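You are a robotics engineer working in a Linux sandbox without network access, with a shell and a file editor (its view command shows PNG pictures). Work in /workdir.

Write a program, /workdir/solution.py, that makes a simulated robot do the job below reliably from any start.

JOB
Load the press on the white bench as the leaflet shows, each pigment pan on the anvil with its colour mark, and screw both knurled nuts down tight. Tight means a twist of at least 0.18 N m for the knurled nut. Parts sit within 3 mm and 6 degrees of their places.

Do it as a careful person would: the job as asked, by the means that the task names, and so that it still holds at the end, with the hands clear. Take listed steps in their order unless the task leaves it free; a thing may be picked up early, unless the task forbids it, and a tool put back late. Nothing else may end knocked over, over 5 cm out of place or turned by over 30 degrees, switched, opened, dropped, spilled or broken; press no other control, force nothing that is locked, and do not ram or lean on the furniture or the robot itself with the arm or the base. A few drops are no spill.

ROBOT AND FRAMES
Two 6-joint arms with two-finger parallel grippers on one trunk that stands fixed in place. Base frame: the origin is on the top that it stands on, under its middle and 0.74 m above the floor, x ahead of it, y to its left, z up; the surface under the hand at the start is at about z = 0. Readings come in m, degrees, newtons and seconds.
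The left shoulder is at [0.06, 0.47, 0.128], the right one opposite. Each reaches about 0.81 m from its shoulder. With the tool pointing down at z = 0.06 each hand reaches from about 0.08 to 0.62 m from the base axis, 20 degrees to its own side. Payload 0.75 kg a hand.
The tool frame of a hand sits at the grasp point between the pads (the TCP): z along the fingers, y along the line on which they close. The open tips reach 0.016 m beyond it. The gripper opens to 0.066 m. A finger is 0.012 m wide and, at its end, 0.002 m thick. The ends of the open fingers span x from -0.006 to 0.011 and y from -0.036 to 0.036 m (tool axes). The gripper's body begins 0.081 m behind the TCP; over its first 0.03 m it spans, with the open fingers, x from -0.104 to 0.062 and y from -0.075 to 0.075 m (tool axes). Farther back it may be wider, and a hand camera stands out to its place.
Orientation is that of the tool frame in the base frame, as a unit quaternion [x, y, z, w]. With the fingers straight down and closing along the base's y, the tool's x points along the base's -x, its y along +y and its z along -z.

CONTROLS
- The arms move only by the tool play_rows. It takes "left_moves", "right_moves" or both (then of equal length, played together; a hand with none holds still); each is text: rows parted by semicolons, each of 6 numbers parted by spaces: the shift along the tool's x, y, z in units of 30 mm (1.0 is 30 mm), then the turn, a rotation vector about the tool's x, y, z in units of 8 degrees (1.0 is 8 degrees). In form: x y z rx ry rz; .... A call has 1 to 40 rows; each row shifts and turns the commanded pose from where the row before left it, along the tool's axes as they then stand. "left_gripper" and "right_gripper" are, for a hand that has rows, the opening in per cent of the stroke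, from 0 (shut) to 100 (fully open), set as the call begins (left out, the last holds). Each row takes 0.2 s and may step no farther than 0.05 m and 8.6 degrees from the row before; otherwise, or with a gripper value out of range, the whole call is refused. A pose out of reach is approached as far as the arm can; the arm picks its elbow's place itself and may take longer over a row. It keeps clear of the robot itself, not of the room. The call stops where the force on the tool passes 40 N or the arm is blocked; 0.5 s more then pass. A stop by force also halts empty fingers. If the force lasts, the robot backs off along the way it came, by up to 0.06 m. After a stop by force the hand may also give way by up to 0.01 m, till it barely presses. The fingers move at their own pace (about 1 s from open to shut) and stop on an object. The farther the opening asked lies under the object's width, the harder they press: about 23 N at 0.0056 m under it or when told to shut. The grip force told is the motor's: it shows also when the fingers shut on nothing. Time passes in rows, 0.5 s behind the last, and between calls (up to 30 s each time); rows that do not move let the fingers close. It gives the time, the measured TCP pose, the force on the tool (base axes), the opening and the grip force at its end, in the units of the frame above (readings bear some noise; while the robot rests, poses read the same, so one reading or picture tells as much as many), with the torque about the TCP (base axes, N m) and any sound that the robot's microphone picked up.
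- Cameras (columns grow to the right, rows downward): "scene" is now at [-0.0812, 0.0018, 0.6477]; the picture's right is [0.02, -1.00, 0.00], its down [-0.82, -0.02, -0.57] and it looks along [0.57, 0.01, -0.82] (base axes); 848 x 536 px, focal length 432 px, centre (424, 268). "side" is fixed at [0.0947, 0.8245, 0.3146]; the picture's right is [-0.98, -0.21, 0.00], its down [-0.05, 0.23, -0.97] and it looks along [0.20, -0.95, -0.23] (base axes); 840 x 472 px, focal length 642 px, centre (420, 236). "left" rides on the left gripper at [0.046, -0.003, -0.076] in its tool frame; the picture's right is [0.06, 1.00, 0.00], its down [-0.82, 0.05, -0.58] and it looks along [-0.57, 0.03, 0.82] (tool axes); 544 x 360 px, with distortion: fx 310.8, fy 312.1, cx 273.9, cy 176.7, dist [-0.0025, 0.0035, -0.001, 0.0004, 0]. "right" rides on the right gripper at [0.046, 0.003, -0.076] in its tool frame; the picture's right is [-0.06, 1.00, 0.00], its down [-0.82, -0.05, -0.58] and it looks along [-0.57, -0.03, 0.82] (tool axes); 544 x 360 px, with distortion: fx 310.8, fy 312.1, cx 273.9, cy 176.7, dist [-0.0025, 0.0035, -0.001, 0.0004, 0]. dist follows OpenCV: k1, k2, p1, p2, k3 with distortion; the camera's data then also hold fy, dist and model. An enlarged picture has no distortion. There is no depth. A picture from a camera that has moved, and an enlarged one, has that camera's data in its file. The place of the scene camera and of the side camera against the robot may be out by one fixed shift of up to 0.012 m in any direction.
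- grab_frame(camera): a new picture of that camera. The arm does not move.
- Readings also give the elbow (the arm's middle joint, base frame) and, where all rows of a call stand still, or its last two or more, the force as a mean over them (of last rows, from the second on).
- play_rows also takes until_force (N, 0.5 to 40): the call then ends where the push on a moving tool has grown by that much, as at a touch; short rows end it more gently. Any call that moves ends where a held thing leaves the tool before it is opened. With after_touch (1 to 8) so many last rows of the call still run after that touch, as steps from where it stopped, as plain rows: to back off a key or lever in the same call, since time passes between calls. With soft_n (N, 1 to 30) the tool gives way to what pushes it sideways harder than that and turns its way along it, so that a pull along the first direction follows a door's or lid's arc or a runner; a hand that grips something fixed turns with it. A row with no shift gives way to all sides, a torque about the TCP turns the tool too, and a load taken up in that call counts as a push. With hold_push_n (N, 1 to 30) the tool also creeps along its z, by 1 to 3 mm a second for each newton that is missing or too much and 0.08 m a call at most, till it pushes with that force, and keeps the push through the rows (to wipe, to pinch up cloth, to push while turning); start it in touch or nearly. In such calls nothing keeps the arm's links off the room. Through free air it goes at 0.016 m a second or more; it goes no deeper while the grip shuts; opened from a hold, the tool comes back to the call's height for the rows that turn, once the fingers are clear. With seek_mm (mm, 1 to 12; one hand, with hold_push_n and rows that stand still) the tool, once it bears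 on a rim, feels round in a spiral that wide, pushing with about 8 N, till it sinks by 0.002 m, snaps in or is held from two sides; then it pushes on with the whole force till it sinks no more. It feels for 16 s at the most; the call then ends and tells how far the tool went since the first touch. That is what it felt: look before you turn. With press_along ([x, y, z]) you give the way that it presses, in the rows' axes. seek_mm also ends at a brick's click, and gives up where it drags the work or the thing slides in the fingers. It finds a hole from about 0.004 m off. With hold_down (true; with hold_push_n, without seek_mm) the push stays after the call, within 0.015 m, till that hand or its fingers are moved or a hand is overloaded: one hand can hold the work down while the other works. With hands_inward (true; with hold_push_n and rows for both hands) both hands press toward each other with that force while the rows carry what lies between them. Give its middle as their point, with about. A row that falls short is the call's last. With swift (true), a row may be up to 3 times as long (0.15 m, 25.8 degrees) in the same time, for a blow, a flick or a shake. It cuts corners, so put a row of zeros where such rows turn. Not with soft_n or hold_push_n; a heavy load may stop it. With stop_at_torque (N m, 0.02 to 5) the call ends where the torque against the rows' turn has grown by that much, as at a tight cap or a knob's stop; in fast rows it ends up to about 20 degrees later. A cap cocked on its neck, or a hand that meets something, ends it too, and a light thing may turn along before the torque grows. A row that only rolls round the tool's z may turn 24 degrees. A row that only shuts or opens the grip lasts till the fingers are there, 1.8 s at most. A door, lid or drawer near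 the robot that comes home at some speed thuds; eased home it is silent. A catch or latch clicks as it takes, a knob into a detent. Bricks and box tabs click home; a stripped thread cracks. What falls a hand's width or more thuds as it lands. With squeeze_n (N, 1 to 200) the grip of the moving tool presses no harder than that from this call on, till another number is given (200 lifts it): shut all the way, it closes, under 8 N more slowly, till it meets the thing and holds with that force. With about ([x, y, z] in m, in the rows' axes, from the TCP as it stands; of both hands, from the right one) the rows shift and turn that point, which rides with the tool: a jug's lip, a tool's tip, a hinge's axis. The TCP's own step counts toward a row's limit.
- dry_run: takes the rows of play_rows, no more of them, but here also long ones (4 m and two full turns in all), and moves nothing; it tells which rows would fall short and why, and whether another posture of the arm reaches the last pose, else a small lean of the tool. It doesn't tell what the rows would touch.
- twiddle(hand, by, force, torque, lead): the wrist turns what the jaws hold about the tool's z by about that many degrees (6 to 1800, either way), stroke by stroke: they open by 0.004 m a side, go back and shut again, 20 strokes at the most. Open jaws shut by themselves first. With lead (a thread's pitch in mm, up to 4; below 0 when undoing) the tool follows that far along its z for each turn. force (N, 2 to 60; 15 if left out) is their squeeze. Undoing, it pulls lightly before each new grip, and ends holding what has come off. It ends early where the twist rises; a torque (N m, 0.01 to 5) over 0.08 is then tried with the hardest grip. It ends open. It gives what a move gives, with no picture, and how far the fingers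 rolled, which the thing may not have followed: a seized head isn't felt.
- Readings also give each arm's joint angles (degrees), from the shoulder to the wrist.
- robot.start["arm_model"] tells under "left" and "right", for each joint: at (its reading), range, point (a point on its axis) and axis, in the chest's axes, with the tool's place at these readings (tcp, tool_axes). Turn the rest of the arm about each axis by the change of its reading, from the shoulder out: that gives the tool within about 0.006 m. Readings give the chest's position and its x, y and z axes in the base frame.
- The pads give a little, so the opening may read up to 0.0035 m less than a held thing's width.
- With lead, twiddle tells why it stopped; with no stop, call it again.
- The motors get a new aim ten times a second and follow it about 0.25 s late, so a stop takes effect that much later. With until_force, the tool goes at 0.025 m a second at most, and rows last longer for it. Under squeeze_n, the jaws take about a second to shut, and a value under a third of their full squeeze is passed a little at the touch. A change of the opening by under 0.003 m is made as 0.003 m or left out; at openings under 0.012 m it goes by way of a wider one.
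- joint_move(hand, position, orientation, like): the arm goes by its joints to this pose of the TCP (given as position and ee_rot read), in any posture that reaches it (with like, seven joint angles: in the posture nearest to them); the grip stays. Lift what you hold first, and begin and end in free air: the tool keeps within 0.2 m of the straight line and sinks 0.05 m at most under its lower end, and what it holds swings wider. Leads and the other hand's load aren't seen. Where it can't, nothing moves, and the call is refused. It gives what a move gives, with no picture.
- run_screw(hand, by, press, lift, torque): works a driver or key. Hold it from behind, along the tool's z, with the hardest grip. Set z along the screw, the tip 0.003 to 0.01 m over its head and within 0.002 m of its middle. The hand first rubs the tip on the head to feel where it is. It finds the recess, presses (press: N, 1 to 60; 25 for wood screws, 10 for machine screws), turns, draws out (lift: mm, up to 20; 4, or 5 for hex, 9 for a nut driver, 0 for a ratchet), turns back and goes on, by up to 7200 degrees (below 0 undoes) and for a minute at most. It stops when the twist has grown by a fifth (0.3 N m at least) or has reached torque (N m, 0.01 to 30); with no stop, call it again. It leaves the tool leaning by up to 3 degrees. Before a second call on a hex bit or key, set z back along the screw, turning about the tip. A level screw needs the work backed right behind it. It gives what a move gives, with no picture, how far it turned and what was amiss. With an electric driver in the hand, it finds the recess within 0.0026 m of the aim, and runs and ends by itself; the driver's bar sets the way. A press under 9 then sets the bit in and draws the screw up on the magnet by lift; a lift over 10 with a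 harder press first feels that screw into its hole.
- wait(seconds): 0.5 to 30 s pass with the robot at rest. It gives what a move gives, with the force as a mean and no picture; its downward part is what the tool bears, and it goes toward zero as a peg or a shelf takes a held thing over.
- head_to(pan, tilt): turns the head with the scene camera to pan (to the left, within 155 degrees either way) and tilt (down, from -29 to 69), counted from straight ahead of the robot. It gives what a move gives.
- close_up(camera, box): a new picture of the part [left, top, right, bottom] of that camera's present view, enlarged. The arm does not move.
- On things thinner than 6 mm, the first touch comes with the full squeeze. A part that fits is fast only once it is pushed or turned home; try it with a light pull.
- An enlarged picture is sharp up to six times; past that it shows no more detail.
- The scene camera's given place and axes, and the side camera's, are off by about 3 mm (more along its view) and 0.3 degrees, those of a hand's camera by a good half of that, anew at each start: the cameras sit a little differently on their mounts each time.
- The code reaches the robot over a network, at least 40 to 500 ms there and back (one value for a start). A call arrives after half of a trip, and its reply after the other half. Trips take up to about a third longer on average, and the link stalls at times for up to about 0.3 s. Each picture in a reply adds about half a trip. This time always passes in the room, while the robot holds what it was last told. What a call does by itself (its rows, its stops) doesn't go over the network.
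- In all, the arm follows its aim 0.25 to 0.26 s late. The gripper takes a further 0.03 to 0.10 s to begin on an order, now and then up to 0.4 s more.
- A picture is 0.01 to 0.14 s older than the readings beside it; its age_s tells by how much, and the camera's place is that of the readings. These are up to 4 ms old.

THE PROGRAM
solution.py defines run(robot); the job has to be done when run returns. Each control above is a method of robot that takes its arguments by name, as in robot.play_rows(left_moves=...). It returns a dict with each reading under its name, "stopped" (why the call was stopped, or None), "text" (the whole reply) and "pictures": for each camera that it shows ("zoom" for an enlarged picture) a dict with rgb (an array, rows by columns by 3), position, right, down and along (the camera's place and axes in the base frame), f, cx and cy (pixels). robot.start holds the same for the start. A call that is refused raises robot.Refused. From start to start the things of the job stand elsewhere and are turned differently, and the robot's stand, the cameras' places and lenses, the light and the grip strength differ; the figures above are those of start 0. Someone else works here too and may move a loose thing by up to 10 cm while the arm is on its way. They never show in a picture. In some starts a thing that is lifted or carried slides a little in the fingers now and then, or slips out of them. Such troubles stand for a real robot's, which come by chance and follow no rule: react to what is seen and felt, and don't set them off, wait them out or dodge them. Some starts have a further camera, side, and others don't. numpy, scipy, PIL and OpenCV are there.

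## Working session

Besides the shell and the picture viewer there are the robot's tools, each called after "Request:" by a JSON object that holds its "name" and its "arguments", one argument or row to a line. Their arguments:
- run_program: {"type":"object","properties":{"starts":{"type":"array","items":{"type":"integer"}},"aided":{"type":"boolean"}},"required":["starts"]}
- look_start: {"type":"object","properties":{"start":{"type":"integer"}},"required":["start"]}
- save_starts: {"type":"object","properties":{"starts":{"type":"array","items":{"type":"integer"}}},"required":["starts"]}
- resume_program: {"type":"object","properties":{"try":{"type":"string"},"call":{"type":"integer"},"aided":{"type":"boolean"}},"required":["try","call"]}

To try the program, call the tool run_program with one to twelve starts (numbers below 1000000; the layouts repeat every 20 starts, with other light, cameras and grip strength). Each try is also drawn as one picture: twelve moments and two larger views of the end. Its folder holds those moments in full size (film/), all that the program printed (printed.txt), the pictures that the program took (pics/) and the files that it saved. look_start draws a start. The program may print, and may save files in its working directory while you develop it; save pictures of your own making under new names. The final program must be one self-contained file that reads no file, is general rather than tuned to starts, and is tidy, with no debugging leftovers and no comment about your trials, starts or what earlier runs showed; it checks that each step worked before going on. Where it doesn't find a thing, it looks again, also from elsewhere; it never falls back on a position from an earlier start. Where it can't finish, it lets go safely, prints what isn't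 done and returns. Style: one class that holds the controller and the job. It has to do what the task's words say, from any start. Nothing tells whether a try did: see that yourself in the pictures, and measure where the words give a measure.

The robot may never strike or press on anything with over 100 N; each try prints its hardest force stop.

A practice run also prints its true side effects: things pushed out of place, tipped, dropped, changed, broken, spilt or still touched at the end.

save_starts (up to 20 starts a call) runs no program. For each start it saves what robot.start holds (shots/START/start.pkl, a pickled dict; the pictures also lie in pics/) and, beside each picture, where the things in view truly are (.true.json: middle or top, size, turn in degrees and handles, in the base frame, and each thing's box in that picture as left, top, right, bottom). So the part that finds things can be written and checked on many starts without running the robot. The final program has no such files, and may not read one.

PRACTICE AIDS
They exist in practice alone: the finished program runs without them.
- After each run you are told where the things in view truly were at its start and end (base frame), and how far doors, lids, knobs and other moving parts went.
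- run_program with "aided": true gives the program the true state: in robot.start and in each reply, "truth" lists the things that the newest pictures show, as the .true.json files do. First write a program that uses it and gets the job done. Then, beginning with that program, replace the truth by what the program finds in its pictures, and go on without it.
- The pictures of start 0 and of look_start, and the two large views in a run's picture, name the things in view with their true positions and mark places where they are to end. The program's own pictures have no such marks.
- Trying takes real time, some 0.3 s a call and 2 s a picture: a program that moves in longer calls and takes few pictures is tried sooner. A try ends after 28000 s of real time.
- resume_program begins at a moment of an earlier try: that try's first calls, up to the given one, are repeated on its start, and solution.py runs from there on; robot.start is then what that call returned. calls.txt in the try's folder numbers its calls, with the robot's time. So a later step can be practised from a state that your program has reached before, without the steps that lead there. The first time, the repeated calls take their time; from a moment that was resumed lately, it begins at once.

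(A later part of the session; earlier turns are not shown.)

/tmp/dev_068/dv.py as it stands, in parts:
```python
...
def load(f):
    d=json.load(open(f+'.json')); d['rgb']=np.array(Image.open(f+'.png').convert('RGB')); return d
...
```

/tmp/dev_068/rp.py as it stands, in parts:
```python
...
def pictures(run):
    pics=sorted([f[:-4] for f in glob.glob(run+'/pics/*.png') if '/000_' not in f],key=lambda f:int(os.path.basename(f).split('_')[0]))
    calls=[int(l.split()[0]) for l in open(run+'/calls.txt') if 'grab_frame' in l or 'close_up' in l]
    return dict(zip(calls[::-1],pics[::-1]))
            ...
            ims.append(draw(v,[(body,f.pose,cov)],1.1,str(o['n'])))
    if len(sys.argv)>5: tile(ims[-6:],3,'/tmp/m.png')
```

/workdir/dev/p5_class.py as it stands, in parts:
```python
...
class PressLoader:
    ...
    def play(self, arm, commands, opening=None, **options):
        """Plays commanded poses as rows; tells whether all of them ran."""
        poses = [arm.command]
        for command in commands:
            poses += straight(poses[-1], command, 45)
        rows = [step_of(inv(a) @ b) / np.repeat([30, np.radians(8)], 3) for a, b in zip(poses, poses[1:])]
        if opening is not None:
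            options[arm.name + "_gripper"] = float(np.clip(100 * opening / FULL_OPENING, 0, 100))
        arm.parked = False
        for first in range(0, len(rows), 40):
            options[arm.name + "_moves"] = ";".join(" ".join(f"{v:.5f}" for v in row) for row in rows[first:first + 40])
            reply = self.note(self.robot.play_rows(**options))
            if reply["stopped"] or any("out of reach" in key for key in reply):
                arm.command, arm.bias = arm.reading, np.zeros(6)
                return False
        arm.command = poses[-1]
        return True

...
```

Request:
{"name": "run_program", "arguments": {
  "starts": [92,93,94,95,96,97,98,99,100,101,102,103]
}}

```text
start 92: the program ran to its end; ended at 1926 s after 866 calls; force stops 0; side effects: none; picture: runs/069_start92/film.png
truly, at the start (base frame, m): three pan press middle [0.327, 0.04, 0.046], turned -63.0 degrees; pan of loose green pigment middle [0.226, 0.252, 0.015], turned -89.0 degrees; die collar middle [0.303, 0.397, 0.015], turned -89.0 degrees; pressing tile middle [0.383, 0.399, 0.014], turned -89.0 degrees; brass plunger middle [0.215, -0.243, 0.021], turned -88.0 degrees; pan of loose purple pigment middle [0.223, 0.395, 0.015], turned -89.0 degrees; die collar middle [0.305, 0.325, 0.015], turned -89.0 degrees; pressing tile middle [0.385, 0.327, 0.014], turned -89.0 degrees; brass plunger middle [0.217, -0.303, 0.021], turned -88.0 degrees; pan of loose orange pigment middle [0.225, 0.323, 0.015], turned -89.0 degrees; die collar middle [0.306, 0.253, 0.015], turned -89.0 degrees; pressing tile middle [0.386, 0.255, 0.014], turned -89.0 degrees; brass plunger middle [0.22, -0.363, 0.021], turned -88.0 degrees; guide plate middle [0.334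, -0.298, 0.022], turned -88.0 degrees; pressure bar middle [0.402, -0.295, 0.018], turned -88.0 degrees; knurled nut middle [0.269, -0.261, 0.012], turned -88.0 degrees
truly, at the end (base frame, m): three pan press middle [0.328, 0.04, 0.046], turned -63.0 degrees; pan of loose green pigment middle [0.306, 0.083, 0.024], turned -103.0 degrees; die collar middle [0.35, -0.002, 0.025], turned -139.0 degrees; pressing tile middle [0.351, -0.002, 0.029], turned -145.0 degrees; brass plunger middle [0.306, 0.085, 0.049], turned -121.0 degrees; pan of loose purple pigment middle [0.328, 0.04, 0.024], turned -122.0 degrees; die collar middle [0.329, 0.04, 0.025], turned -91.0 degrees; pressing tile middle [0.329, 0.04, 0.029], turned 180.0 degrees; brass plunger middle [0.328, 0.041, 0.049], turned -76.0 degrees; pan of loose orange pigment middle [0.351, -0.002, 0.024], turned -108.0 degrees; die collar middle [0.306, 0.084, 0.025], turned -92.0 degrees; pressing tile middle [0.307, 0.083, 0.029], turned -105.0 degrees; brass plunger middle [0.35, -0.003, 0.049], turned 0.0 degrees; guide plate middle [0.328, 0.041, 0.057], turned -63.0 degrees; pressure bar middle [0.328, 0.041, 0.071], turned -63.0 degrees; knurled nut middle [0.288, 0.117, 0.083], turned -36.0 degrees
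The press is loaded and both nuts are tight.

start 93: the program ran to its end; ended at 1958 s after 846 calls; force stops 0; side effects: none; picture: runs/069_start93/film.png
truly, at the start (base frame, m): three pan press middle [0.377, -0.041, 0.046], turned 6.0 degrees; pan of loose green pigment middle [0.25, 0.185, 0.015], turned -84.0 degrees; die collar middle [0.314, 0.337, 0.015], turned -84.0 degrees; pressing tile middle [0.394, 0.345, 0.014], turned -84.0 degrees; brass plunger middle [0.259, -0.246, 0.021], turned -90.0 degrees; pan of loose purple pigment middle [0.235, 0.328, 0.015], turned -84.0 degrees; die collar middle [0.322, 0.265, 0.015], turned -84.0 degrees; pressing tile middle [0.401, 0.274, 0.014], turned -84.0 degrees; brass plunger middle [0.259, -0.306, 0.021], turned -90.0 degrees; pan of loose orange pigment middle [0.242, 0.257, 0.015], turned -84.0 degrees; die collar middle [0.329, 0.194, 0.015], turned -84.0 degrees; pressing tile middle [0.409, 0.202, 0.014], turned -84.0 degrees; brass plunger middle [0.259, -0.366, 0.021], turned -90.0 degrees; guide plate middle [0.372, -0.268, 0.022], turned 85.0 degrees; pressure bar middle [0.444, -0.306, 0.018], turned -90.0 degrees; knurled nut middle [0.312, -0.266, 0.012], turned -90.0 degrees
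truly, at the end (base frame, m): three pan press middle [0.377, -0.042, 0.046], turned 5.0 degrees; pan of loose green pigment middle [0.329, -0.045, 0.024], turned -143.0 degrees; die collar middle [0.425, -0.037, 0.025], turned 144.0 degrees; pressing tile middle [0.426, -0.036, 0.029], turned -122.0 degrees; brass plunger middle [0.33, -0.046, 0.049], turned -146.0 degrees; pan of loose purple pigment middle [0.377, -0.042, 0.024], turned -109.0 degrees; die collar middle [0.377, -0.042, 0.025], turned -49.0 degrees; pressing tile middle [0.378, -0.042, 0.029], turned -98.0 degrees; brass plunger middle [0.376, -0.042, 0.049], turned -145.0 degrees; pan of loose orange pigment middle [0.425, -0.037, 0.024], turned -96.0 degrees; die collar middle [0.329, -0.046, 0.025], turned -34.0 degrees; pressing tile middle [0.329, -0.045, 0.029], turned -156.0 degrees; brass plunger middle [0.425, -0.038, 0.049], turned -84.0 degrees; guide plate middle [0.377, -0.041, 0.057], turned 5.0 degrees; pressure bar middle [0.376, -0.042, 0.071], turned -175.0 degrees; knurled nut middle [0.291, -0.05, 0.083], turned -93.0 degrees
The press is loaded and both nuts are tight.

start 94: the program ran to its end; ended at 2220 s after 930 calls; force stops 0; side effects: none; picture: runs/069_start94/film.png
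truly, at the start (base frame, m): three pan press middle [0.383, 0.061, 0.046], turned -153.0 degrees; pan of loose green pigment middle [0.263, 0.23, 0.015], turned -83.0 degrees; die collar middle [0.326, 0.383, 0.015], turned -83.0 degrees; pressing tile middle [0.405, 0.392, 0.014], turned -83.0 degrees; brass plunger middle [0.269, -0.181, 0.021], turned -91.0 degrees; pan of loose purple pigment middle [0.246, 0.373, 0.015], turned -83.0 degrees; die collar middle [0.334, 0.311, 0.015], turned -83.0 degrees; pressing tile middle [0.414, 0.32, 0.014], turned -83.0 degrees; brass plunger middle [0.268, -0.241, 0.021], turned -91.0 degrees; pan of loose orange pigment middle [0.255, 0.302, 0.015], turned -83.0 degrees; die collar middle [0.343, 0.24, 0.015], turned -83.0 degrees; pressing tile middle [0.422, 0.249, 0.014], turned -83.0 degrees; brass plunger middle [0.267, -0.301, 0.021], turned -91.0 degrees; guide plate middle [0.385, -0.243, 0.022], turned -91.0 degrees; pressure bar middle [0.453, -0.243, 0.018], turned -91.0 degrees; knurled nut middle [0.321, -0.202, 0.012], turned -91.0 degrees
truly, at the end (base frame, m): three pan press middle [0.384, 0.06, 0.046], turned -153.0 degrees; pan of loose green pigment middle [0.427, 0.081, 0.024], turned -9.0 degrees; die collar middle [0.341, 0.04, 0.025], turned 139.0 degrees; pressing tile middle [0.341, 0.04, 0.029], turned -41.0 degrees; brass plunger middle [0.427, 0.082, 0.049], turned 57.0 degrees; pan of loose purple pigment middle [0.384, 0.06, 0.024], turned -58.0 degrees; die collar middle [0.384, 0.061, 0.025], turned -12.0 degrees; pressing tile middle [0.384, 0.061, 0.029], turned -68.0 degrees; brass plunger middle [0.385, 0.062, 0.049], turned -94.0 degrees; pan of loose orange pigment middle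 [0.341, 0.039, 0.024], turned 153.0 degrees; die collar middle [0.427, 0.081, 0.025], turned 5.0 degrees; pressing tile middle [0.427, 0.081, 0.029], turned -11.0 degrees; brass plunger middle [0.342, 0.04, 0.049], turned -93.0 degrees; guide plate middle [0.385, 0.06, 0.057], turned 27.0 degrees; pressure bar middle [0.384, 0.061, 0.071], turned 27.0 degrees; knurled nut middle [0.461, 0.099, 0.083], turned -30.0 degrees
The press is loaded and both nuts are tight.

start 95: the program ran to its end; ended at 2032 s after 796 calls; force stops 0; side effects: none; picture: runs/069_start95/film.png
truly, at the start (base frame, m): three pan press middle [0.328, 0.042, 0.046], turned 125.0 degrees; pan of loose green pigment middle [0.269, 0.261, 0.015], turned -92.0 degrees; die collar middle [0.353, 0.403, 0.015], turned -92.0 degrees; pressing tile middle [0.433, 0.4, 0.014], turned -92.0 degrees; brass plunger middle [0.262, -0.165, 0.021], turned -89.0 degrees; pan of loose purple pigment middle [0.273, 0.405, 0.015], turned -92.0 degrees; die collar middle [0.351, 0.331, 0.015], turned -92.0 degrees; pressing tile middle [0.431, 0.328, 0.014], turned -92.0 degrees; brass plunger middle [0.263, -0.225, 0.021], turned -89.0 degrees; pan of loose orange pigment middle [0.271, 0.333, 0.015], turned -92.0 degrees; die collar middle [0.349, 0.259, 0.015], turned -92.0 degrees; pressing tile middle [0.429, 0.256, 0.014], turned -92.0 degrees; brass plunger middle [0.264, -0.285, 0.021], turned -89.0 degrees; guide plate middle [0.38, -0.223, 0.022], turned -89.0 degrees; pressure bar middle [0.448, -0.222, 0.018], turned -89.0 degrees; knurled nut middle [0.315, -0.184, 0.012], turned -89.0 degrees
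truly, at the end (base frame, m): three pan press middle [0.328, 0.042, 0.046], turned 125.0 degrees; pan of loose green pigment middle [0.356, 0.003, 0.024], turned -99.0 degrees; die collar middle [0.302, 0.081, 0.025], turned -131.0 degrees; pressing tile middle [0.302, 0.082, 0.029], turned -124.0 degrees; brass plunger middle [0.357, 0.002, 0.049], turned -39.0 degrees; pan of loose purple pigment middle [0.329, 0.042, 0.024], turned -132.0 degrees; die collar middle [0.329, 0.042, 0.025], turned -89.0 degrees; pressing tile middle [0.329, 0.042, 0.029], turned -118.0 degrees; brass plunger middle [0.328, 0.042, 0.049], turned -99.0 degrees; pan of loose orange pigment middle [0.302, 0.082, 0.024], turned -113.0 degrees; die collar middle [0.356, 0.003, 0.025], turned -84.0 degrees; pressing tile middle [0.357, 0.004, 0.029], turned -93.0 degrees; brass plunger middle [0.301, 0.081, 0.049], turned -40.0 degrees; guide plate middle [0.329, 0.042, 0.057], turned 125.0 degrees; pressure bar middle [0.329, 0.042, 0.071], turned 124.0 degrees; knurled nut middle [0.377, -0.029, 0.083], turned -110.0 degrees
The press is loaded and both nuts are tight.

start 96: the program ran to its end; ended at 2230 s after 892 calls; force stops 0; side effects: none; picture: runs/069_start96/film.png
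truly, at the start (base frame, m): three pan press middle [0.353, -0.076, 0.046], turned -7.0 degrees; pan of loose green pigment middle [0.261, 0.138, 0.015], turned -91.0 degrees; die collar middle [0.344, 0.281, 0.015], turned -91.0 degrees; pressing tile middle [0.424, 0.279, 0.014], turned -91.0 degrees; brass plunger middle [0.254, -0.261, 0.021], turned -84.0 degrees; pan of loose purple pigment middle [0.264, 0.282, 0.015], turned -91.0 degrees; die collar middle [0.343, 0.209, 0.015], turned -91.0 degrees; pressing tile middle [0.423, 0.207, 0.014], turned -91.0 degrees; brass plunger middle [0.261, -0.321, 0.021], turned -84.0 degrees; pan of loose orange pigment middle [0.263, 0.21, 0.015], turned -91.0 degrees; die collar middle [0.341, 0.137, 0.015], turned -91.0 degrees; pressing tile middle [0.421, 0.135, 0.014], turned -91.0 degrees; brass plunger middle [0.267, -0.38, 0.021], turned -84.0 degrees; guide plate middle [0.401, -0.375, 0.022], turned 94.0 degrees; pressure bar middle [0.445, -0.301, 0.018], turned -84.0 degrees; knurled nut middle [0.309, -0.275, 0.012], turned -84.0 degrees
truly, at the end (base frame, m): three pan press middle [0.354, -0.075, 0.046], turned -7.0 degrees; pan of loose green pigment middle [0.306, -0.069, 0.024], turned -8.0 degrees; die collar middle [0.402, -0.08, 0.025], turned 111.0 degrees; pressing tile middle [0.403, -0.081, 0.029], turned 111.0 degrees; brass plunger middle [0.307, -0.071, 0.049], turned -107.0 degrees; pan of loose purple pigment middle [0.354, -0.076, 0.024], turned -99.0 degrees; die collar middle [0.353, -0.076, 0.025], turned -69.0 degrees; pressing tile middle [0.354, -0.077, 0.029], turned -130.0 degrees; brass plunger middle [0.353, -0.076, 0.049], turned -170.0 degrees; pan of loose orange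 pigment middle [0.402, -0.081, 0.024], turned 171.0 degrees; die collar middle [0.307, -0.07, 0.025], turned -51.0 degrees; pressing tile middle [0.307, -0.069, 0.029], turned -158.0 degrees; brass plunger middle [0.402, -0.081, 0.049], turned -122.0 degrees; guide plate middle [0.354, -0.076, 0.057], turned -7.0 degrees; pressure bar middle [0.353, -0.075, 0.071], turned 174.0 degrees; knurled nut middle [0.268, -0.065, 0.083], turned -101.0 degrees
The press is loaded and both nuts are tight.

start 97: the program ran to its end; ended at 1964 s after 931 calls; force stops 0; side effects: none; picture: runs/069_start97/film.png
truly, at the start (base frame, m): three pan press middle [0.382, 0.029, 0.046], turned 25.0 degrees; pan of loose green pigment middle [0.262, 0.22, 0.015], turned -80.0 degrees; die collar middle [0.316, 0.376, 0.015], turned -80.0 degrees; pressing tile middle [0.395, 0.389, 0.014], turned -80.0 degrees; brass plunger middle [0.262, -0.195, 0.021], turned -92.0 degrees; pan of loose purple pigment middle [0.237, 0.362, 0.015], turned -80.0 degrees; die collar middle [0.328, 0.305, 0.015], turned -80.0 degrees; pressing tile middle [0.407, 0.319, 0.014], turned -80.0 degrees; brass plunger middle [0.26, -0.255, 0.021], turned -92.0 degrees; pan of loose orange pigment middle [0.249, 0.291, 0.015], turned -80.0 degrees; die collar middle [0.34, 0.234, 0.015], turned -80.0 degrees; pressing tile middle [0.419, 0.248, 0.014], turned -80.0 degrees; brass plunger middle [0.258, -0.315, 0.021], turned -92.0 degrees; guide plate middle [0.377, -0.259, 0.022], turned -92.0 degrees; pressure bar middle [0.445, -0.262, 0.018], turned -92.0 degrees; knurled nut middle [0.315, -0.217, 0.012], turned -92.0 degrees
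truly, at the end (base frame, m): three pan press middle [0.382, 0.03, 0.046], turned 26.0 degrees; pan of loose green pigment middle [0.339, 0.008, 0.024], turned 165.0 degrees; die collar middle [0.425, 0.05, 0.025], turned -70.0 degrees; pressing tile middle [0.426, 0.05, 0.029], turned -70.0 degrees; brass plunger middle [0.339, 0.008, 0.049], turned -127.0 degrees; pan of loose purple pigment middle [0.382, 0.03, 0.024], turned -58.0 degrees; die collar middle [0.382, 0.03, 0.025], turned -24.0 degrees; pressing tile middle [0.382, 0.031, 0.029], turned -112.0 degrees; brass plunger middle [0.383, 0.031, 0.049], turned -96.0 degrees; pan of loose orange pigment middle [0.425, 0.05, 0.024], turned -63.0 degrees; die collar middle [0.339, 0.008, 0.025], turned -14.0 degrees; pressing tile middle [0.339, 0.008, 0.029], turned -24.0 degrees; brass plunger middle [0.425, 0.051, 0.049], turned -66.0 degrees; guide plate middle [0.383, 0.03, 0.057], turned -154.0 degrees; pressure bar middle [0.383, 0.03, 0.071], turned -154.0 degrees; knurled nut middle [0.305, -0.008, 0.083], turned -105.0 degrees
The press is loaded and both nuts are tight.

start 98: the program ran to its end; ended at 1820 s after 789 calls; force stops 0; side effects: none; picture: runs/069_start98/film.png
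truly, at the start (base frame, m): three pan press middle [0.266, -0.073, 0.046], turned -163.0 degrees; pan of loose green pigment middle [0.215, 0.18, 0.015], turned -91.0 degrees; die collar middle [0.297, 0.323, 0.015], turned -91.0 degrees; pressing tile middle [0.377, 0.321, 0.014], turned -91.0 degrees; brass plunger middle [0.212, -0.24, 0.021], turned -90.0 degrees; pan of loose purple pigment middle [0.217, 0.324, 0.015], turned -91.0 degrees; die collar middle [0.296, 0.251, 0.015], turned -91.0 degrees; pressing tile middle [0.376, 0.249, 0.014], turned -91.0 degrees; brass plunger middle [0.212, -0.3, 0.021], turned -90.0 degrees; pan of loose orange pigment middle [0.216, 0.252, 0.015], turned -91.0 degrees; die collar middle [0.295, 0.179, 0.015], turned -91.0 degrees; pressing tile middle [0.375, 0.177, 0.014], turned -91.0 degrees; brass plunger middle [0.212, -0.36, 0.021], turned -90.0 degrees; guide plate middle [0.329, -0.3, 0.022], turned -90.0 degrees; pressure bar middle [0.397, -0.3, 0.018], turned -90.0 degrees; knurled nut middle [0.265, -0.26, 0.012], turned -90.0 degrees
truly, at the end (base frame, m): three pan press middle [0.266, -0.073, 0.046], turned -163.0 degrees; pan of loose green pigment middle [0.312, -0.058, 0.024], turned -58.0 degrees; die collar middle [0.221, -0.087, 0.025], turned 167.0 degrees; pressing tile middle [0.222, -0.087, 0.029], turned 170.0 degrees; brass plunger middle [0.312, -0.059, 0.049], turned -133.0 degrees; pan of loose purple pigment middle [0.266, -0.073, 0.024], turned -118.0 degrees; die collar middle [0.266, -0.072, 0.025], turned -58.0 degrees; pressing tile middle [0.266, -0.073, 0.029], turned -118.0 degrees; brass plunger middle [0.267, -0.072, 0.049], turned -118.0 degrees; pan of loose orange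 pigment middle [0.221, -0.087, 0.024], turned -163.0 degrees; die collar middle [0.312, -0.058, 0.025], turned -59.0 degrees; pressing tile middle [0.312, -0.058, 0.029], turned -70.0 degrees; brass plunger middle [0.22, -0.087, 0.049], turned -103.0 degrees; guide plate middle [0.267, -0.072, 0.057], turned -163.0 degrees; pressure bar middle [0.265, -0.073, 0.071], turned -163.0 degrees; knurled nut middle [0.348, -0.047, 0.083], turned -95.0 degrees
The press is loaded and both nuts are tight.

start 99: the program ran to its end; ended at 1768 s after 781 calls; force stops 0; side effects: none; picture: runs/069_start99/film.png
truly, at the start (base frame, m): three pan press middle [0.326, 0.013, 0.046], turned 151.0 degrees; pan of loose green pigment middle [0.261, 0.211, 0.015], turned -94.0 degrees; die collar middle [0.352, 0.349, 0.015], turned -94.0 degrees; pressing tile middle [0.431, 0.343, 0.014], turned -94.0 degrees; brass plunger middle [0.262, -0.24, 0.021], turned -90.0 degrees; pan of loose purple pigment middle [0.272, 0.355, 0.015], turned -94.0 degrees; die collar middle [0.346, 0.277, 0.015], turned -94.0 degrees; pressing tile middle [0.426, 0.272, 0.014], turned -94.0 degrees; brass plunger middle [0.262, -0.3, 0.021], turned -90.0 degrees; pan of loose orange pigment middle [0.267, 0.283, 0.015], turned -94.0 degrees; die collar middle [0.341, 0.205, 0.015], turned -94.0 degrees; pressing tile middle [0.421, 0.2, 0.014], turned -94.0 degrees; brass plunger middle [0.262, -0.36, 0.021], turned -90.0 degrees; guide plate middle [0.392, -0.191, 0.022], turned -86.0 degrees; pressure bar middle [0.447, -0.3, 0.018], turned -90.0 degrees; knurled nut middle [0.315, -0.26, 0.012], turned -90.0 degrees
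truly, at the end (base frame, m): three pan press middle [0.326, 0.013, 0.046], turned 151.0 degrees; pan of loose green pigment middle [0.368, -0.011, 0.024], turned -80.0 degrees; die collar middle [0.284, 0.036, 0.025], turned -94.0 degrees; pressing tile middle [0.283, 0.036, 0.029], turned -110.0 degrees; brass plunger middle [0.369, -0.011, 0.049], turned -120.0 degrees; pan of loose purple pigment middle [0.325, 0.012, 0.024], turned -79.0 degrees; die collar middle [0.326, 0.012, 0.025], turned -64.0 degrees; pressing tile middle [0.326, 0.012, 0.029], turned -106.0 degrees; brass plunger middle [0.326, 0.012, 0.049], turned -90.0 degrees; pan of loose orange pigment middle [0.283, 0.036, 0.024], turned -78.0 degrees; die collar middle [0.369, -0.011, 0.025], turned -62.0 degrees; pressing tile middle [0.369, -0.011, 0.029], turned -92.0 degrees; brass plunger middle [0.284, 0.037, 0.049], turned -1.0 degrees; guide plate middle [0.326, 0.013, 0.057], turned 151.0 degrees; pressure bar middle [0.326, 0.013, 0.071], turned 151.0 degrees; knurled nut middle [0.401, -0.029, 0.083], turned -116.0 degrees
The press is loaded and both nuts are tight.

start 100: the program ran to its end; ended at 1758 s after 827 calls; force stops 0; side effects: none; picture: runs/069_start100/film.png
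truly, at the start (base frame, m): three pan press middle [0.297, -0.035, 0.046], turned 151.0 degrees; pan of loose green pigment middle [0.248, 0.177, 0.015], turned -97.0 degrees; die collar middle [0.345, 0.31, 0.015], turned -97.0 degrees; pressing tile middle [0.424, 0.3, 0.014], turned -97.0 degrees; brass plunger middle [0.27, -0.265, 0.021], turned -89.0 degrees; pan of loose purple pigment middle [0.265, 0.32, 0.015], turned -97.0 degrees; die collar middle [0.336, 0.238, 0.015], turned -97.0 degrees; pressing tile middle [0.415, 0.229, 0.014], turned -97.0 degrees; brass plunger middle [0.272, -0.325, 0.021], turned -89.0 degrees; pan of loose orange pigment middle [0.257, 0.248, 0.015], turned -97.0 degrees; die collar middle [0.327, 0.167, 0.015], turned -97.0 degrees; pressing tile middle [0.407, 0.157, 0.014], turned -97.0 degrees; brass plunger middle [0.273, -0.385, 0.021], turned -89.0 degrees; guide plate middle [0.389, -0.322, 0.022], turned -89.0 degrees; pressure bar middle [0.457, -0.321, 0.018], turned -89.0 degrees; knurled nut middle [0.324, -0.284, 0.012], turned -89.0 degrees
truly, at the end (base frame, m): three pan press middle [0.297, -0.034, 0.046], turned 151.0 degrees; pan of loose green pigment middle [0.338, -0.058, 0.024], turned -95.0 degrees; die collar middle [0.255, -0.011, 0.025], turned -96.0 degrees; pressing tile middle [0.255, -0.012, 0.029], turned -96.0 degrees; brass plunger middle [0.339, -0.058, 0.049], turned 53.0 degrees; pan of loose purple pigment middle [0.297, -0.034, 0.024], turned -110.0 degrees; die collar middle [0.297, -0.034, 0.025], turned -75.0 degrees; pressing tile middle [0.297, -0.033, 0.029], turned -103.0 degrees; brass plunger middle [0.297, -0.034, 0.049], turned -28.0 degrees; pan of loose orange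 pigment middle [0.255, -0.011, 0.024], turned -83.0 degrees; die collar middle [0.339, -0.058, 0.025], turned -80.0 degrees; pressing tile middle [0.339, -0.058, 0.029], turned -113.0 degrees; brass plunger middle [0.255, -0.011, 0.049], turned 32.0 degrees; guide plate middle [0.296, -0.035, 0.057], turned -29.0 degrees; pressure bar middle [0.297, -0.035, 0.071], turned -29.0 degrees; knurled nut middle [0.372, -0.077, 0.083], turned -102.0 degrees
The press is loaded and both nuts are tight.

start 101: the program ran to its end; ended at 2451 s after 1035 calls; force stops 0; side effects: none; picture: runs/069_start101/film.png
truly, at the start (base frame, m): three pan press middle [0.287, -0.091, 0.046], turned -18.0 degrees; pan of loose green pigment middle [0.209, 0.081, 0.015], turned -82.0 degrees; die collar middle [0.269, 0.234, 0.015], turned -82.0 degrees; pressing tile middle [0.348, 0.244, 0.014], turned -82.0 degrees; brass plunger middle [0.208, -0.362, 0.021], turned -85.0 degrees; pan of loose purple pigment middle [0.19, 0.223, 0.015], turned -82.0 degrees; die collar middle [0.278, 0.162, 0.015], turned -82.0 degrees; pressing tile middle [0.358, 0.173, 0.014], turned -82.0 degrees; brass plunger middle [0.213, -0.421, 0.021], turned -85.0 degrees; pan of loose orange pigment middle [0.199, 0.152, 0.015], turned -82.0 degrees; die collar middle [0.288, 0.091, 0.015], turned -82.0 degrees; pressing tile middle [0.367, 0.101, 0.014], turned -82.0 degrees; brass plunger middle [0.218, -0.481, 0.021], turned -85.0 degrees; guide plate middle [0.329, -0.411, 0.022], turned -85.0 degrees; pressure bar middle [0.397, -0.405, 0.018], turned -85.0 degrees; knurled nut middle [0.262, -0.377, 0.012], turned -85.0 degrees
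truly, at the end (base frame, m): three pan press middle [0.287, -0.091, 0.046], turned -18.0 degrees; pan of loose green pigment middle [0.242, -0.077, 0.024], turned 4.0 degrees; die collar middle [0.269, 0.234, 0.015], turned -82.0 degrees; pressing tile middle [0.348, 0.244, 0.014], turned -82.0 degrees; brass plunger middle [0.208, -0.362, 0.021], turned -85.0 degrees; pan of loose purple pigment middle [0.29, 0.011, 0.013], turned -129.0 degrees; die collar middle [0.278, 0.162, 0.015], turned -82.0 degrees; pressing tile middle [0.358, 0.173, 0.014], turned -82.0 degrees; brass plunger middle [0.213, -0.421, 0.021], turned -85.0 degrees; pan of loose orange pigment middle [0.199, 0.152, 0.015], turned -82.0 degrees; die collar middle [0.288, 0.091, 0.015], turned -82.0 degrees; pressing tile middle [0.367, 0.101, 0.014], turned -82.0 degrees; brass plunger middle [0.218, -0.481, 0.021], turned -85.0 degrees; guide plate middle [0.329, -0.411, 0.022], turned -85.0 degrees; pressure bar middle [0.397, -0.405, 0.018], turned -85.0 degrees; knurled nut middle [0.262, -0.377, 0.012], turned -85.0 degrees
Not finished (the pan is not in sight). Still to do: pan, pan, collar, collar, collar, tile, tile, tile, plunger, plunger, plunger, guide plate, pressure bar, knurled nut, tightening, knurled nut, tightening, tightening

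start 102: the program ran to its end; ended at 2059 s after 973 calls; force stops 0; side effects: none; picture: runs/069_start102/film.png
truly, at the start (base frame, m): three pan press middle [0.31, 0.037, 0.046], turned -107.0 degrees; pan of loose green pigment middle [0.222, 0.251, 0.015], turned -90.0 degrees; die collar middle [0.303, 0.395, 0.015], turned -90.0 degrees; pressing tile middle [0.383, 0.395, 0.014], turned -90.0 degrees; brass plunger middle [0.215, -0.234, 0.021], turned -90.0 degrees; pan of loose purple pigment middle [0.223, 0.395, 0.015], turned -90.0 degrees; die collar middle [0.302, 0.323, 0.015], turned -90.0 degrees; pressing tile middle [0.382, 0.323, 0.014], turned -90.0 degrees; brass plunger middle [0.215, -0.294, 0.021], turned -90.0 degrees; pan of loose orange pigment middle [0.222, 0.323, 0.015], turned -90.0 degrees; die collar middle [0.302, 0.251, 0.015], turned -90.0 degrees; pressing tile middle [0.382, 0.251, 0.014], turned -90.0 degrees; brass plunger middle [0.215, -0.354, 0.021], turned -90.0 degrees; guide plate middle [0.332, -0.294, 0.022], turned -90.0 degrees; pressure bar middle [0.4, -0.294, 0.018], turned -90.0 degrees; knurled nut middle [0.268, -0.254, 0.012], turned -90.0 degrees
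truly, at the end (base frame, m): three pan press middle [0.31, 0.037, 0.046], turned -107.0 degrees; pan of loose green pigment middle [0.324, 0.081, 0.024], turned -162.0 degrees; die collar middle [0.296, -0.009, 0.025], turned 178.0 degrees; pressing tile middle [0.295, -0.01, 0.029], turned 172.0 degrees; brass plunger middle [0.325, 0.081, 0.049], turned -77.0 degrees; pan of loose purple pigment middle [0.31, 0.037, 0.024], turned 124.0 degrees; die collar middle [0.31, 0.037, 0.025], turned -137.0 degrees; pressing tile middle [0.31, 0.037, 0.029], turned -138.0 degrees; brass plunger middle [0.311, 0.037, 0.049], turned -93.0 degrees; pan of loose orange pigment middle [0.296, -0.01, 0.024], turned -164.0 degrees; die collar middle [0.324, 0.082, 0.025], turned -138.0 degrees; pressing tile middle [0.325, 0.081, 0.029], turned -152.0 degrees; brass plunger middle [0.297, -0.009, 0.049], turned -48.0 degrees; guide plate middle [0.31, 0.036, 0.057], turned -107.0 degrees; pressure bar middle [0.31, 0.036, 0.071], turned -107.0 degrees; knurled nut middle [0.336, 0.119, 0.083], turned -12.0 degrees
The press is loaded and both nuts are tight.

start 103: the program ran to its end; ended at 1653 s after 736 calls; force stops 0; side effects: none; picture: runs/069_start103/film.png
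truly, at the start (base frame, m): three pan press middle [0.279, 0.058, 0.046], turned -147.0 degrees; pan of loose green pigment middle [0.212, 0.257, 0.015], turned -97.0 degrees; die collar middle [0.308, 0.391, 0.015], turned -97.0 degrees; pressing tile middle [0.387, 0.382, 0.014], turned -97.0 degrees; brass plunger middle [0.221, -0.198, 0.021], turned -93.0 degrees; pan of loose purple pigment middle [0.228, 0.4, 0.015], turned -97.0 degrees; die collar middle [0.3, 0.32, 0.015], turned -97.0 degrees; pressing tile middle [0.379, 0.31, 0.014], turned -97.0 degrees; brass plunger middle [0.218, -0.258, 0.021], turned -93.0 degrees; pan of loose orange pigment middle [0.22, 0.329, 0.015], turned -97.0 degrees; die collar middle [0.291, 0.248, 0.015], turned -97.0 degrees; pressing tile middle [0.371, 0.239, 0.014], turned -97.0 degrees; brass plunger middle [0.215, -0.318, 0.021], turned -93.0 degrees; guide plate middle [0.335, -0.264, 0.022], turned -93.0 degrees; pressure bar middle [0.402, -0.268, 0.018], turned -93.0 degrees; knurled nut middle [0.273, -0.221, 0.012], turned -93.0 degrees
truly, at the end (base frame, m): three pan press middle [0.28, 0.057, 0.046], turned -147.0 degrees; pan of loose green pigment middle [0.32, 0.083, 0.024], turned -19.0 degrees; die collar middle [0.24, 0.032, 0.025], turned 131.0 degrees; pressing tile middle [0.24, 0.032, 0.029], turned 133.0 degrees; brass plunger middle [0.32, 0.084, 0.049], turned -90.0 degrees; pan of loose purple pigment middle [0.28, 0.057, 0.024], turned 162.0 degrees; die collar middle [0.28, 0.058, 0.025], turned 176.0 degrees; pressing tile middle [0.279, 0.058, 0.029], turned -118.0 degrees; brass plunger middle [0.281, 0.058, 0.049], turned -91.0 degrees; pan of loose orange pigment middle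 [0.239, 0.031, 0.024], turned 161.0 degrees; die collar middle [0.32, 0.084, 0.025], turned 12.0 degrees; pressing tile middle [0.321, 0.085, 0.029], turned -17.0 degrees; brass plunger middle [0.24, 0.032, 0.049], turned -90.0 degrees; guide plate middle [0.28, 0.058, 0.057], turned -147.0 degrees; pressure bar middle [0.279, 0.057, 0.071], turned -147.0 degrees; knurled nut middle [0.352, 0.104, 0.083], turned -69.0 degrees
The press is loaded and both nuts are tight.
```

```bash
cd /workdir/dev; cat > t26.py <<'EOF'
from rp import *
run='../runs/069_start101'
P=pictures(run); ks=sorted(P)
print([(k,os.path.basename(P[k]).split('_')[-1][0]) for k in ks if 45<k<200])
EOF
python3 t26.py; sed -n 48,100p ../runs/069_start101/calls.txt | tr '\n' ';' | sed 's/play_rows/p/g'
```

```text
[(51, 'r'), (52, 'z'), (56, 'l'), (59, 'z'), (68, 's'), (69, 'z'), (70, 'z'), (71, 'z'), (72, 'z'), (73, 'z'), (75, 's'), (76, 'z'), (77, 'z'), (78, 'z'), (79, 'z'), (80, 'z'), (82, 'r'), (85, 'l'), (87, 'l'), (89, 'l'), (91, 'l'), (94, 'r'), (96, 'r'), (98, 'r'), (100, 'r'), (103, 's'), (104, 'z'), (105, 'z'), (106, 'z'), (107, 'z'), (108, 'z'), (110, 's'), (111, 'z'), (112, 'z'), (113, 'z'), (114, 'z'), (115, 'z'), (117, 'r'), (120, 'l'), (122, 'l'), (124, 'l'), (126, 'l'), (127, 'z'), (131, 's'), (132, 'z'), (133, 'z'), (134, 'z'), (135, 'z'), (136, 'z'), (138, 's'), (139, 'z'), (140, 'z'), (141, 'z'), (142, 'z'), (143, 'z'), (145, 'l'), (147, 'l'), (149, 'l'), (151, 'l'), (153, 'l'), (156, 'r'), (158, 'r'), (160, 'r'), (162, 'r'), (165, 's'), (166, 'z'), (167, 'z'), (168, 'z'), (169, 'z'), (170, 'z'), (172, 's'), (173, 'z'), (174, 'z'), (175, 'z'), (176, 'z'), (177, 'z'), (179, 'l'), (181, 'l'), (183, 'l'), (185, 'l'), (187, 'l'), (188, 'z'), (192, 's'), (193, 'z'), (194, 'z'), (195, 'z'),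 (196, 'z'), (197, 'z'), (199, 's')]
48 119.0 s p;49 120.4 s p;50 122.2 s p;51 122.3 s grab_frame;52 123.1 s close_up;53 132.1 s p;54 133.2 s p;55 138.4 s p;56 138.6 s grab_frame;57 143.3 s p;58 145.7 s p;59 145.8 s close_up;60 148.4 s p;61 149.9 s p;62 151.9 s p;63 157.2 s p;64 159.1 s p;65 160.9 s p;66 165.5 s p;67 166.7 s head_to;68 166.8 s grab_frame;69 167.1 s close_up;70 167.3 s close_up;71 167.5 s close_up;72 172.8 s close_up;73 173.0 s close_up;74 176.4 s head_to;75 176.5 s grab_frame;76 176.8 s close_up;77 177.0 s close_up;78 177.2 s close_up;79 182.8 s close_up;80 183.0 s close_up;81 190.4 s p;82 190.5 s grab_frame;83 198.5 s p;84 201.3 s p;85 201.4 s grab_frame;86 207.6 s p;87 207.7 s grab_frame;88 212.8 s p;89 212.9 s grab_frame;90 219.0 s p;91 219.1 s grab_frame;92 226.1 s p;93 228.9 s p;94 229.1 s grab_frame;95 234.2 s p;96 234.3 s grab_frame;97 239.8 s p;98 239.9 s grab_frame;99 245.8 s p;100 245.9 s grab_frame;
```

```bash
cd /workdir/dev; cat > t26.py <<'EOF'
from rp import *
run=sys.argv[1]
P=pictures(run); ims=[]
for k in map(int,sys.argv[2:]):
    im=load(P[k])['rgb']; im=cv2.resize(np.clip((im/255.)**.75*255,0,255).astype(np.uint8),(780,510)); cv2.putText(im,str(k),(5,25),0,.8,(255,255,0),2); ims.append(im)
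ims+=[ims[0]*0]*(len(ims)%2)
cv2.imwrite('/tmp/m.png',np.vstack([np.hstack(ims[i:i+2]) for i in range(0,len(ims),2)])[...,::-1])
EOF
python3 t26.py ../runs/069_start101 70 82 126 127
```

```text
(no output)
```

View /tmp/m.png

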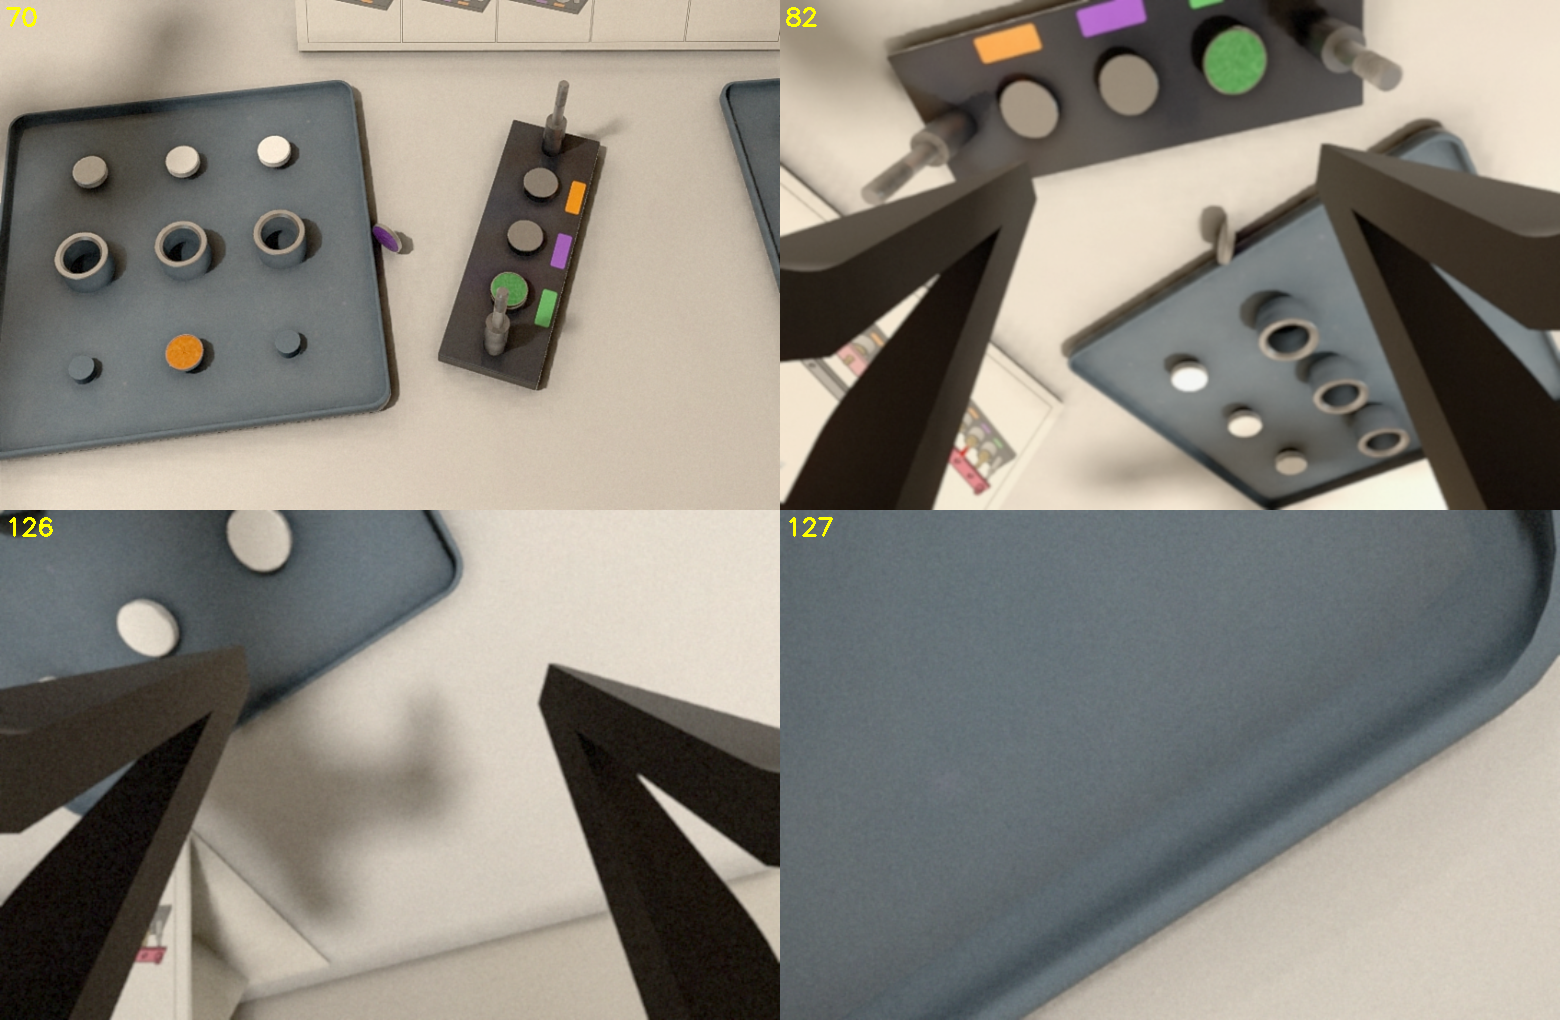

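```bash
cd /workdir/dev
sed -n 30,95p p1_geom.py; grep -n "LYING" p*.py | cut -c1-170
```

```text
def turned(rotvec):
    return cv2.Rodrigues(np.array(rotvec, float))[0]


def rotvec_of(matrix):
    return Rotation.from_matrix(matrix[:3, :3]).as_rotvec()


def standing(x=0.0, y=0.0, z=0.0, yaw=0.0):
    """Pose of something upright; yaw in radians."""
    return rigid(turned([0, 0, yaw]), (x, y, z))


def slanting(position, yaw, tilt):
    """Pose of something that leans towards a heading; angles in radians."""
    return standing(*position, yaw) @ rigid(turned([0, tilt, 0]))


def nudge(step):
    """Pose of a shift and a rotation vector."""
    return rigid(turned(step[3:]), step[:3])


def step_of(pose):
    return np.r_[pose[:3, 3], rotvec_of(pose)]


def moved(pose, twist):
    """The pose shifted and turned about its own origin, both in the axes in which it is given."""
    return rigid(turned(twist[3:]) @ pose[:3, :3], pose[:3, 3] + twist[:3])


def twist_between(start, end):
    return np.r_[end[:3, 3] - start[:3, 3], rotvec_of(end[:3, :3] @ start[:3, :3].T)]


def shifted(pose, shift):
    return rigid(pose[:3, :3], pose[:3, 3] + shift)


def raised(pose, height):
    return shifted(pose, (0, 0, height))


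def apply(pose, points):
    return np.asarray(points, float) @ pose[:3, :3].T + pose[:3, 3]


def yaw_of(pose):
    return np.arctan2(pose[1, 0], pose[0, 0])


def tilt_of(pose):
    return np.degrees(np.arccos(np.clip(pose[2, 2], -1, 1)))


def wrapped(angle, period=2 * np.pi):
    return (angle + period / 2) % period - period / 2


def spread(shift, depth, tilt, yaw):
    """Covariance of a pose from its standard deviations; the angles are given in degrees."""
    return np.diag(np.r_[shift, shift, depth, np.radians([tilt, tilt, yaw])] ** 2)

p5_class.py:46:LEANS, STEEP_LEANS, LYING = (0, 8, -8, 16, -16, 24, -24), (48, -48, 56, -56, 64, -64, 72, -72), 45.0
p5_class.py:486:        if tilt_of(pose) <= LYING:
p5_class.py:612:        if thing.upturned or tilt_of(thing.pose) > LYING:
p5_class.py:631:        if thing.kind == "nut" and tilt_of(thing.pose) <= LYING:
p5_class.py:636:        if tilt_of(thing.pose) > LYING:
p5_class.py:728:        turns = range(0, 360, 15) if tilt_of(place) <= LYING else (-15, 0, 15, 165, 180, 195)
p5_class.py:735:        height, lying = thing.part.grip + (thing.kind == "pan" and thing.parent is not None), tilt_of(source) > LYING
p5_class.py:811:        lying = tilt_of(source) > LYING
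p5_class.py:866:        thing, grip, level, lying = arm.held, inv(arm.held.pose), place[2, 3], tilt_of(place) > LYING
p5_class.py:905:        if cost == np.inf or not thing.stray or tilt_of(place) > LYING:
```

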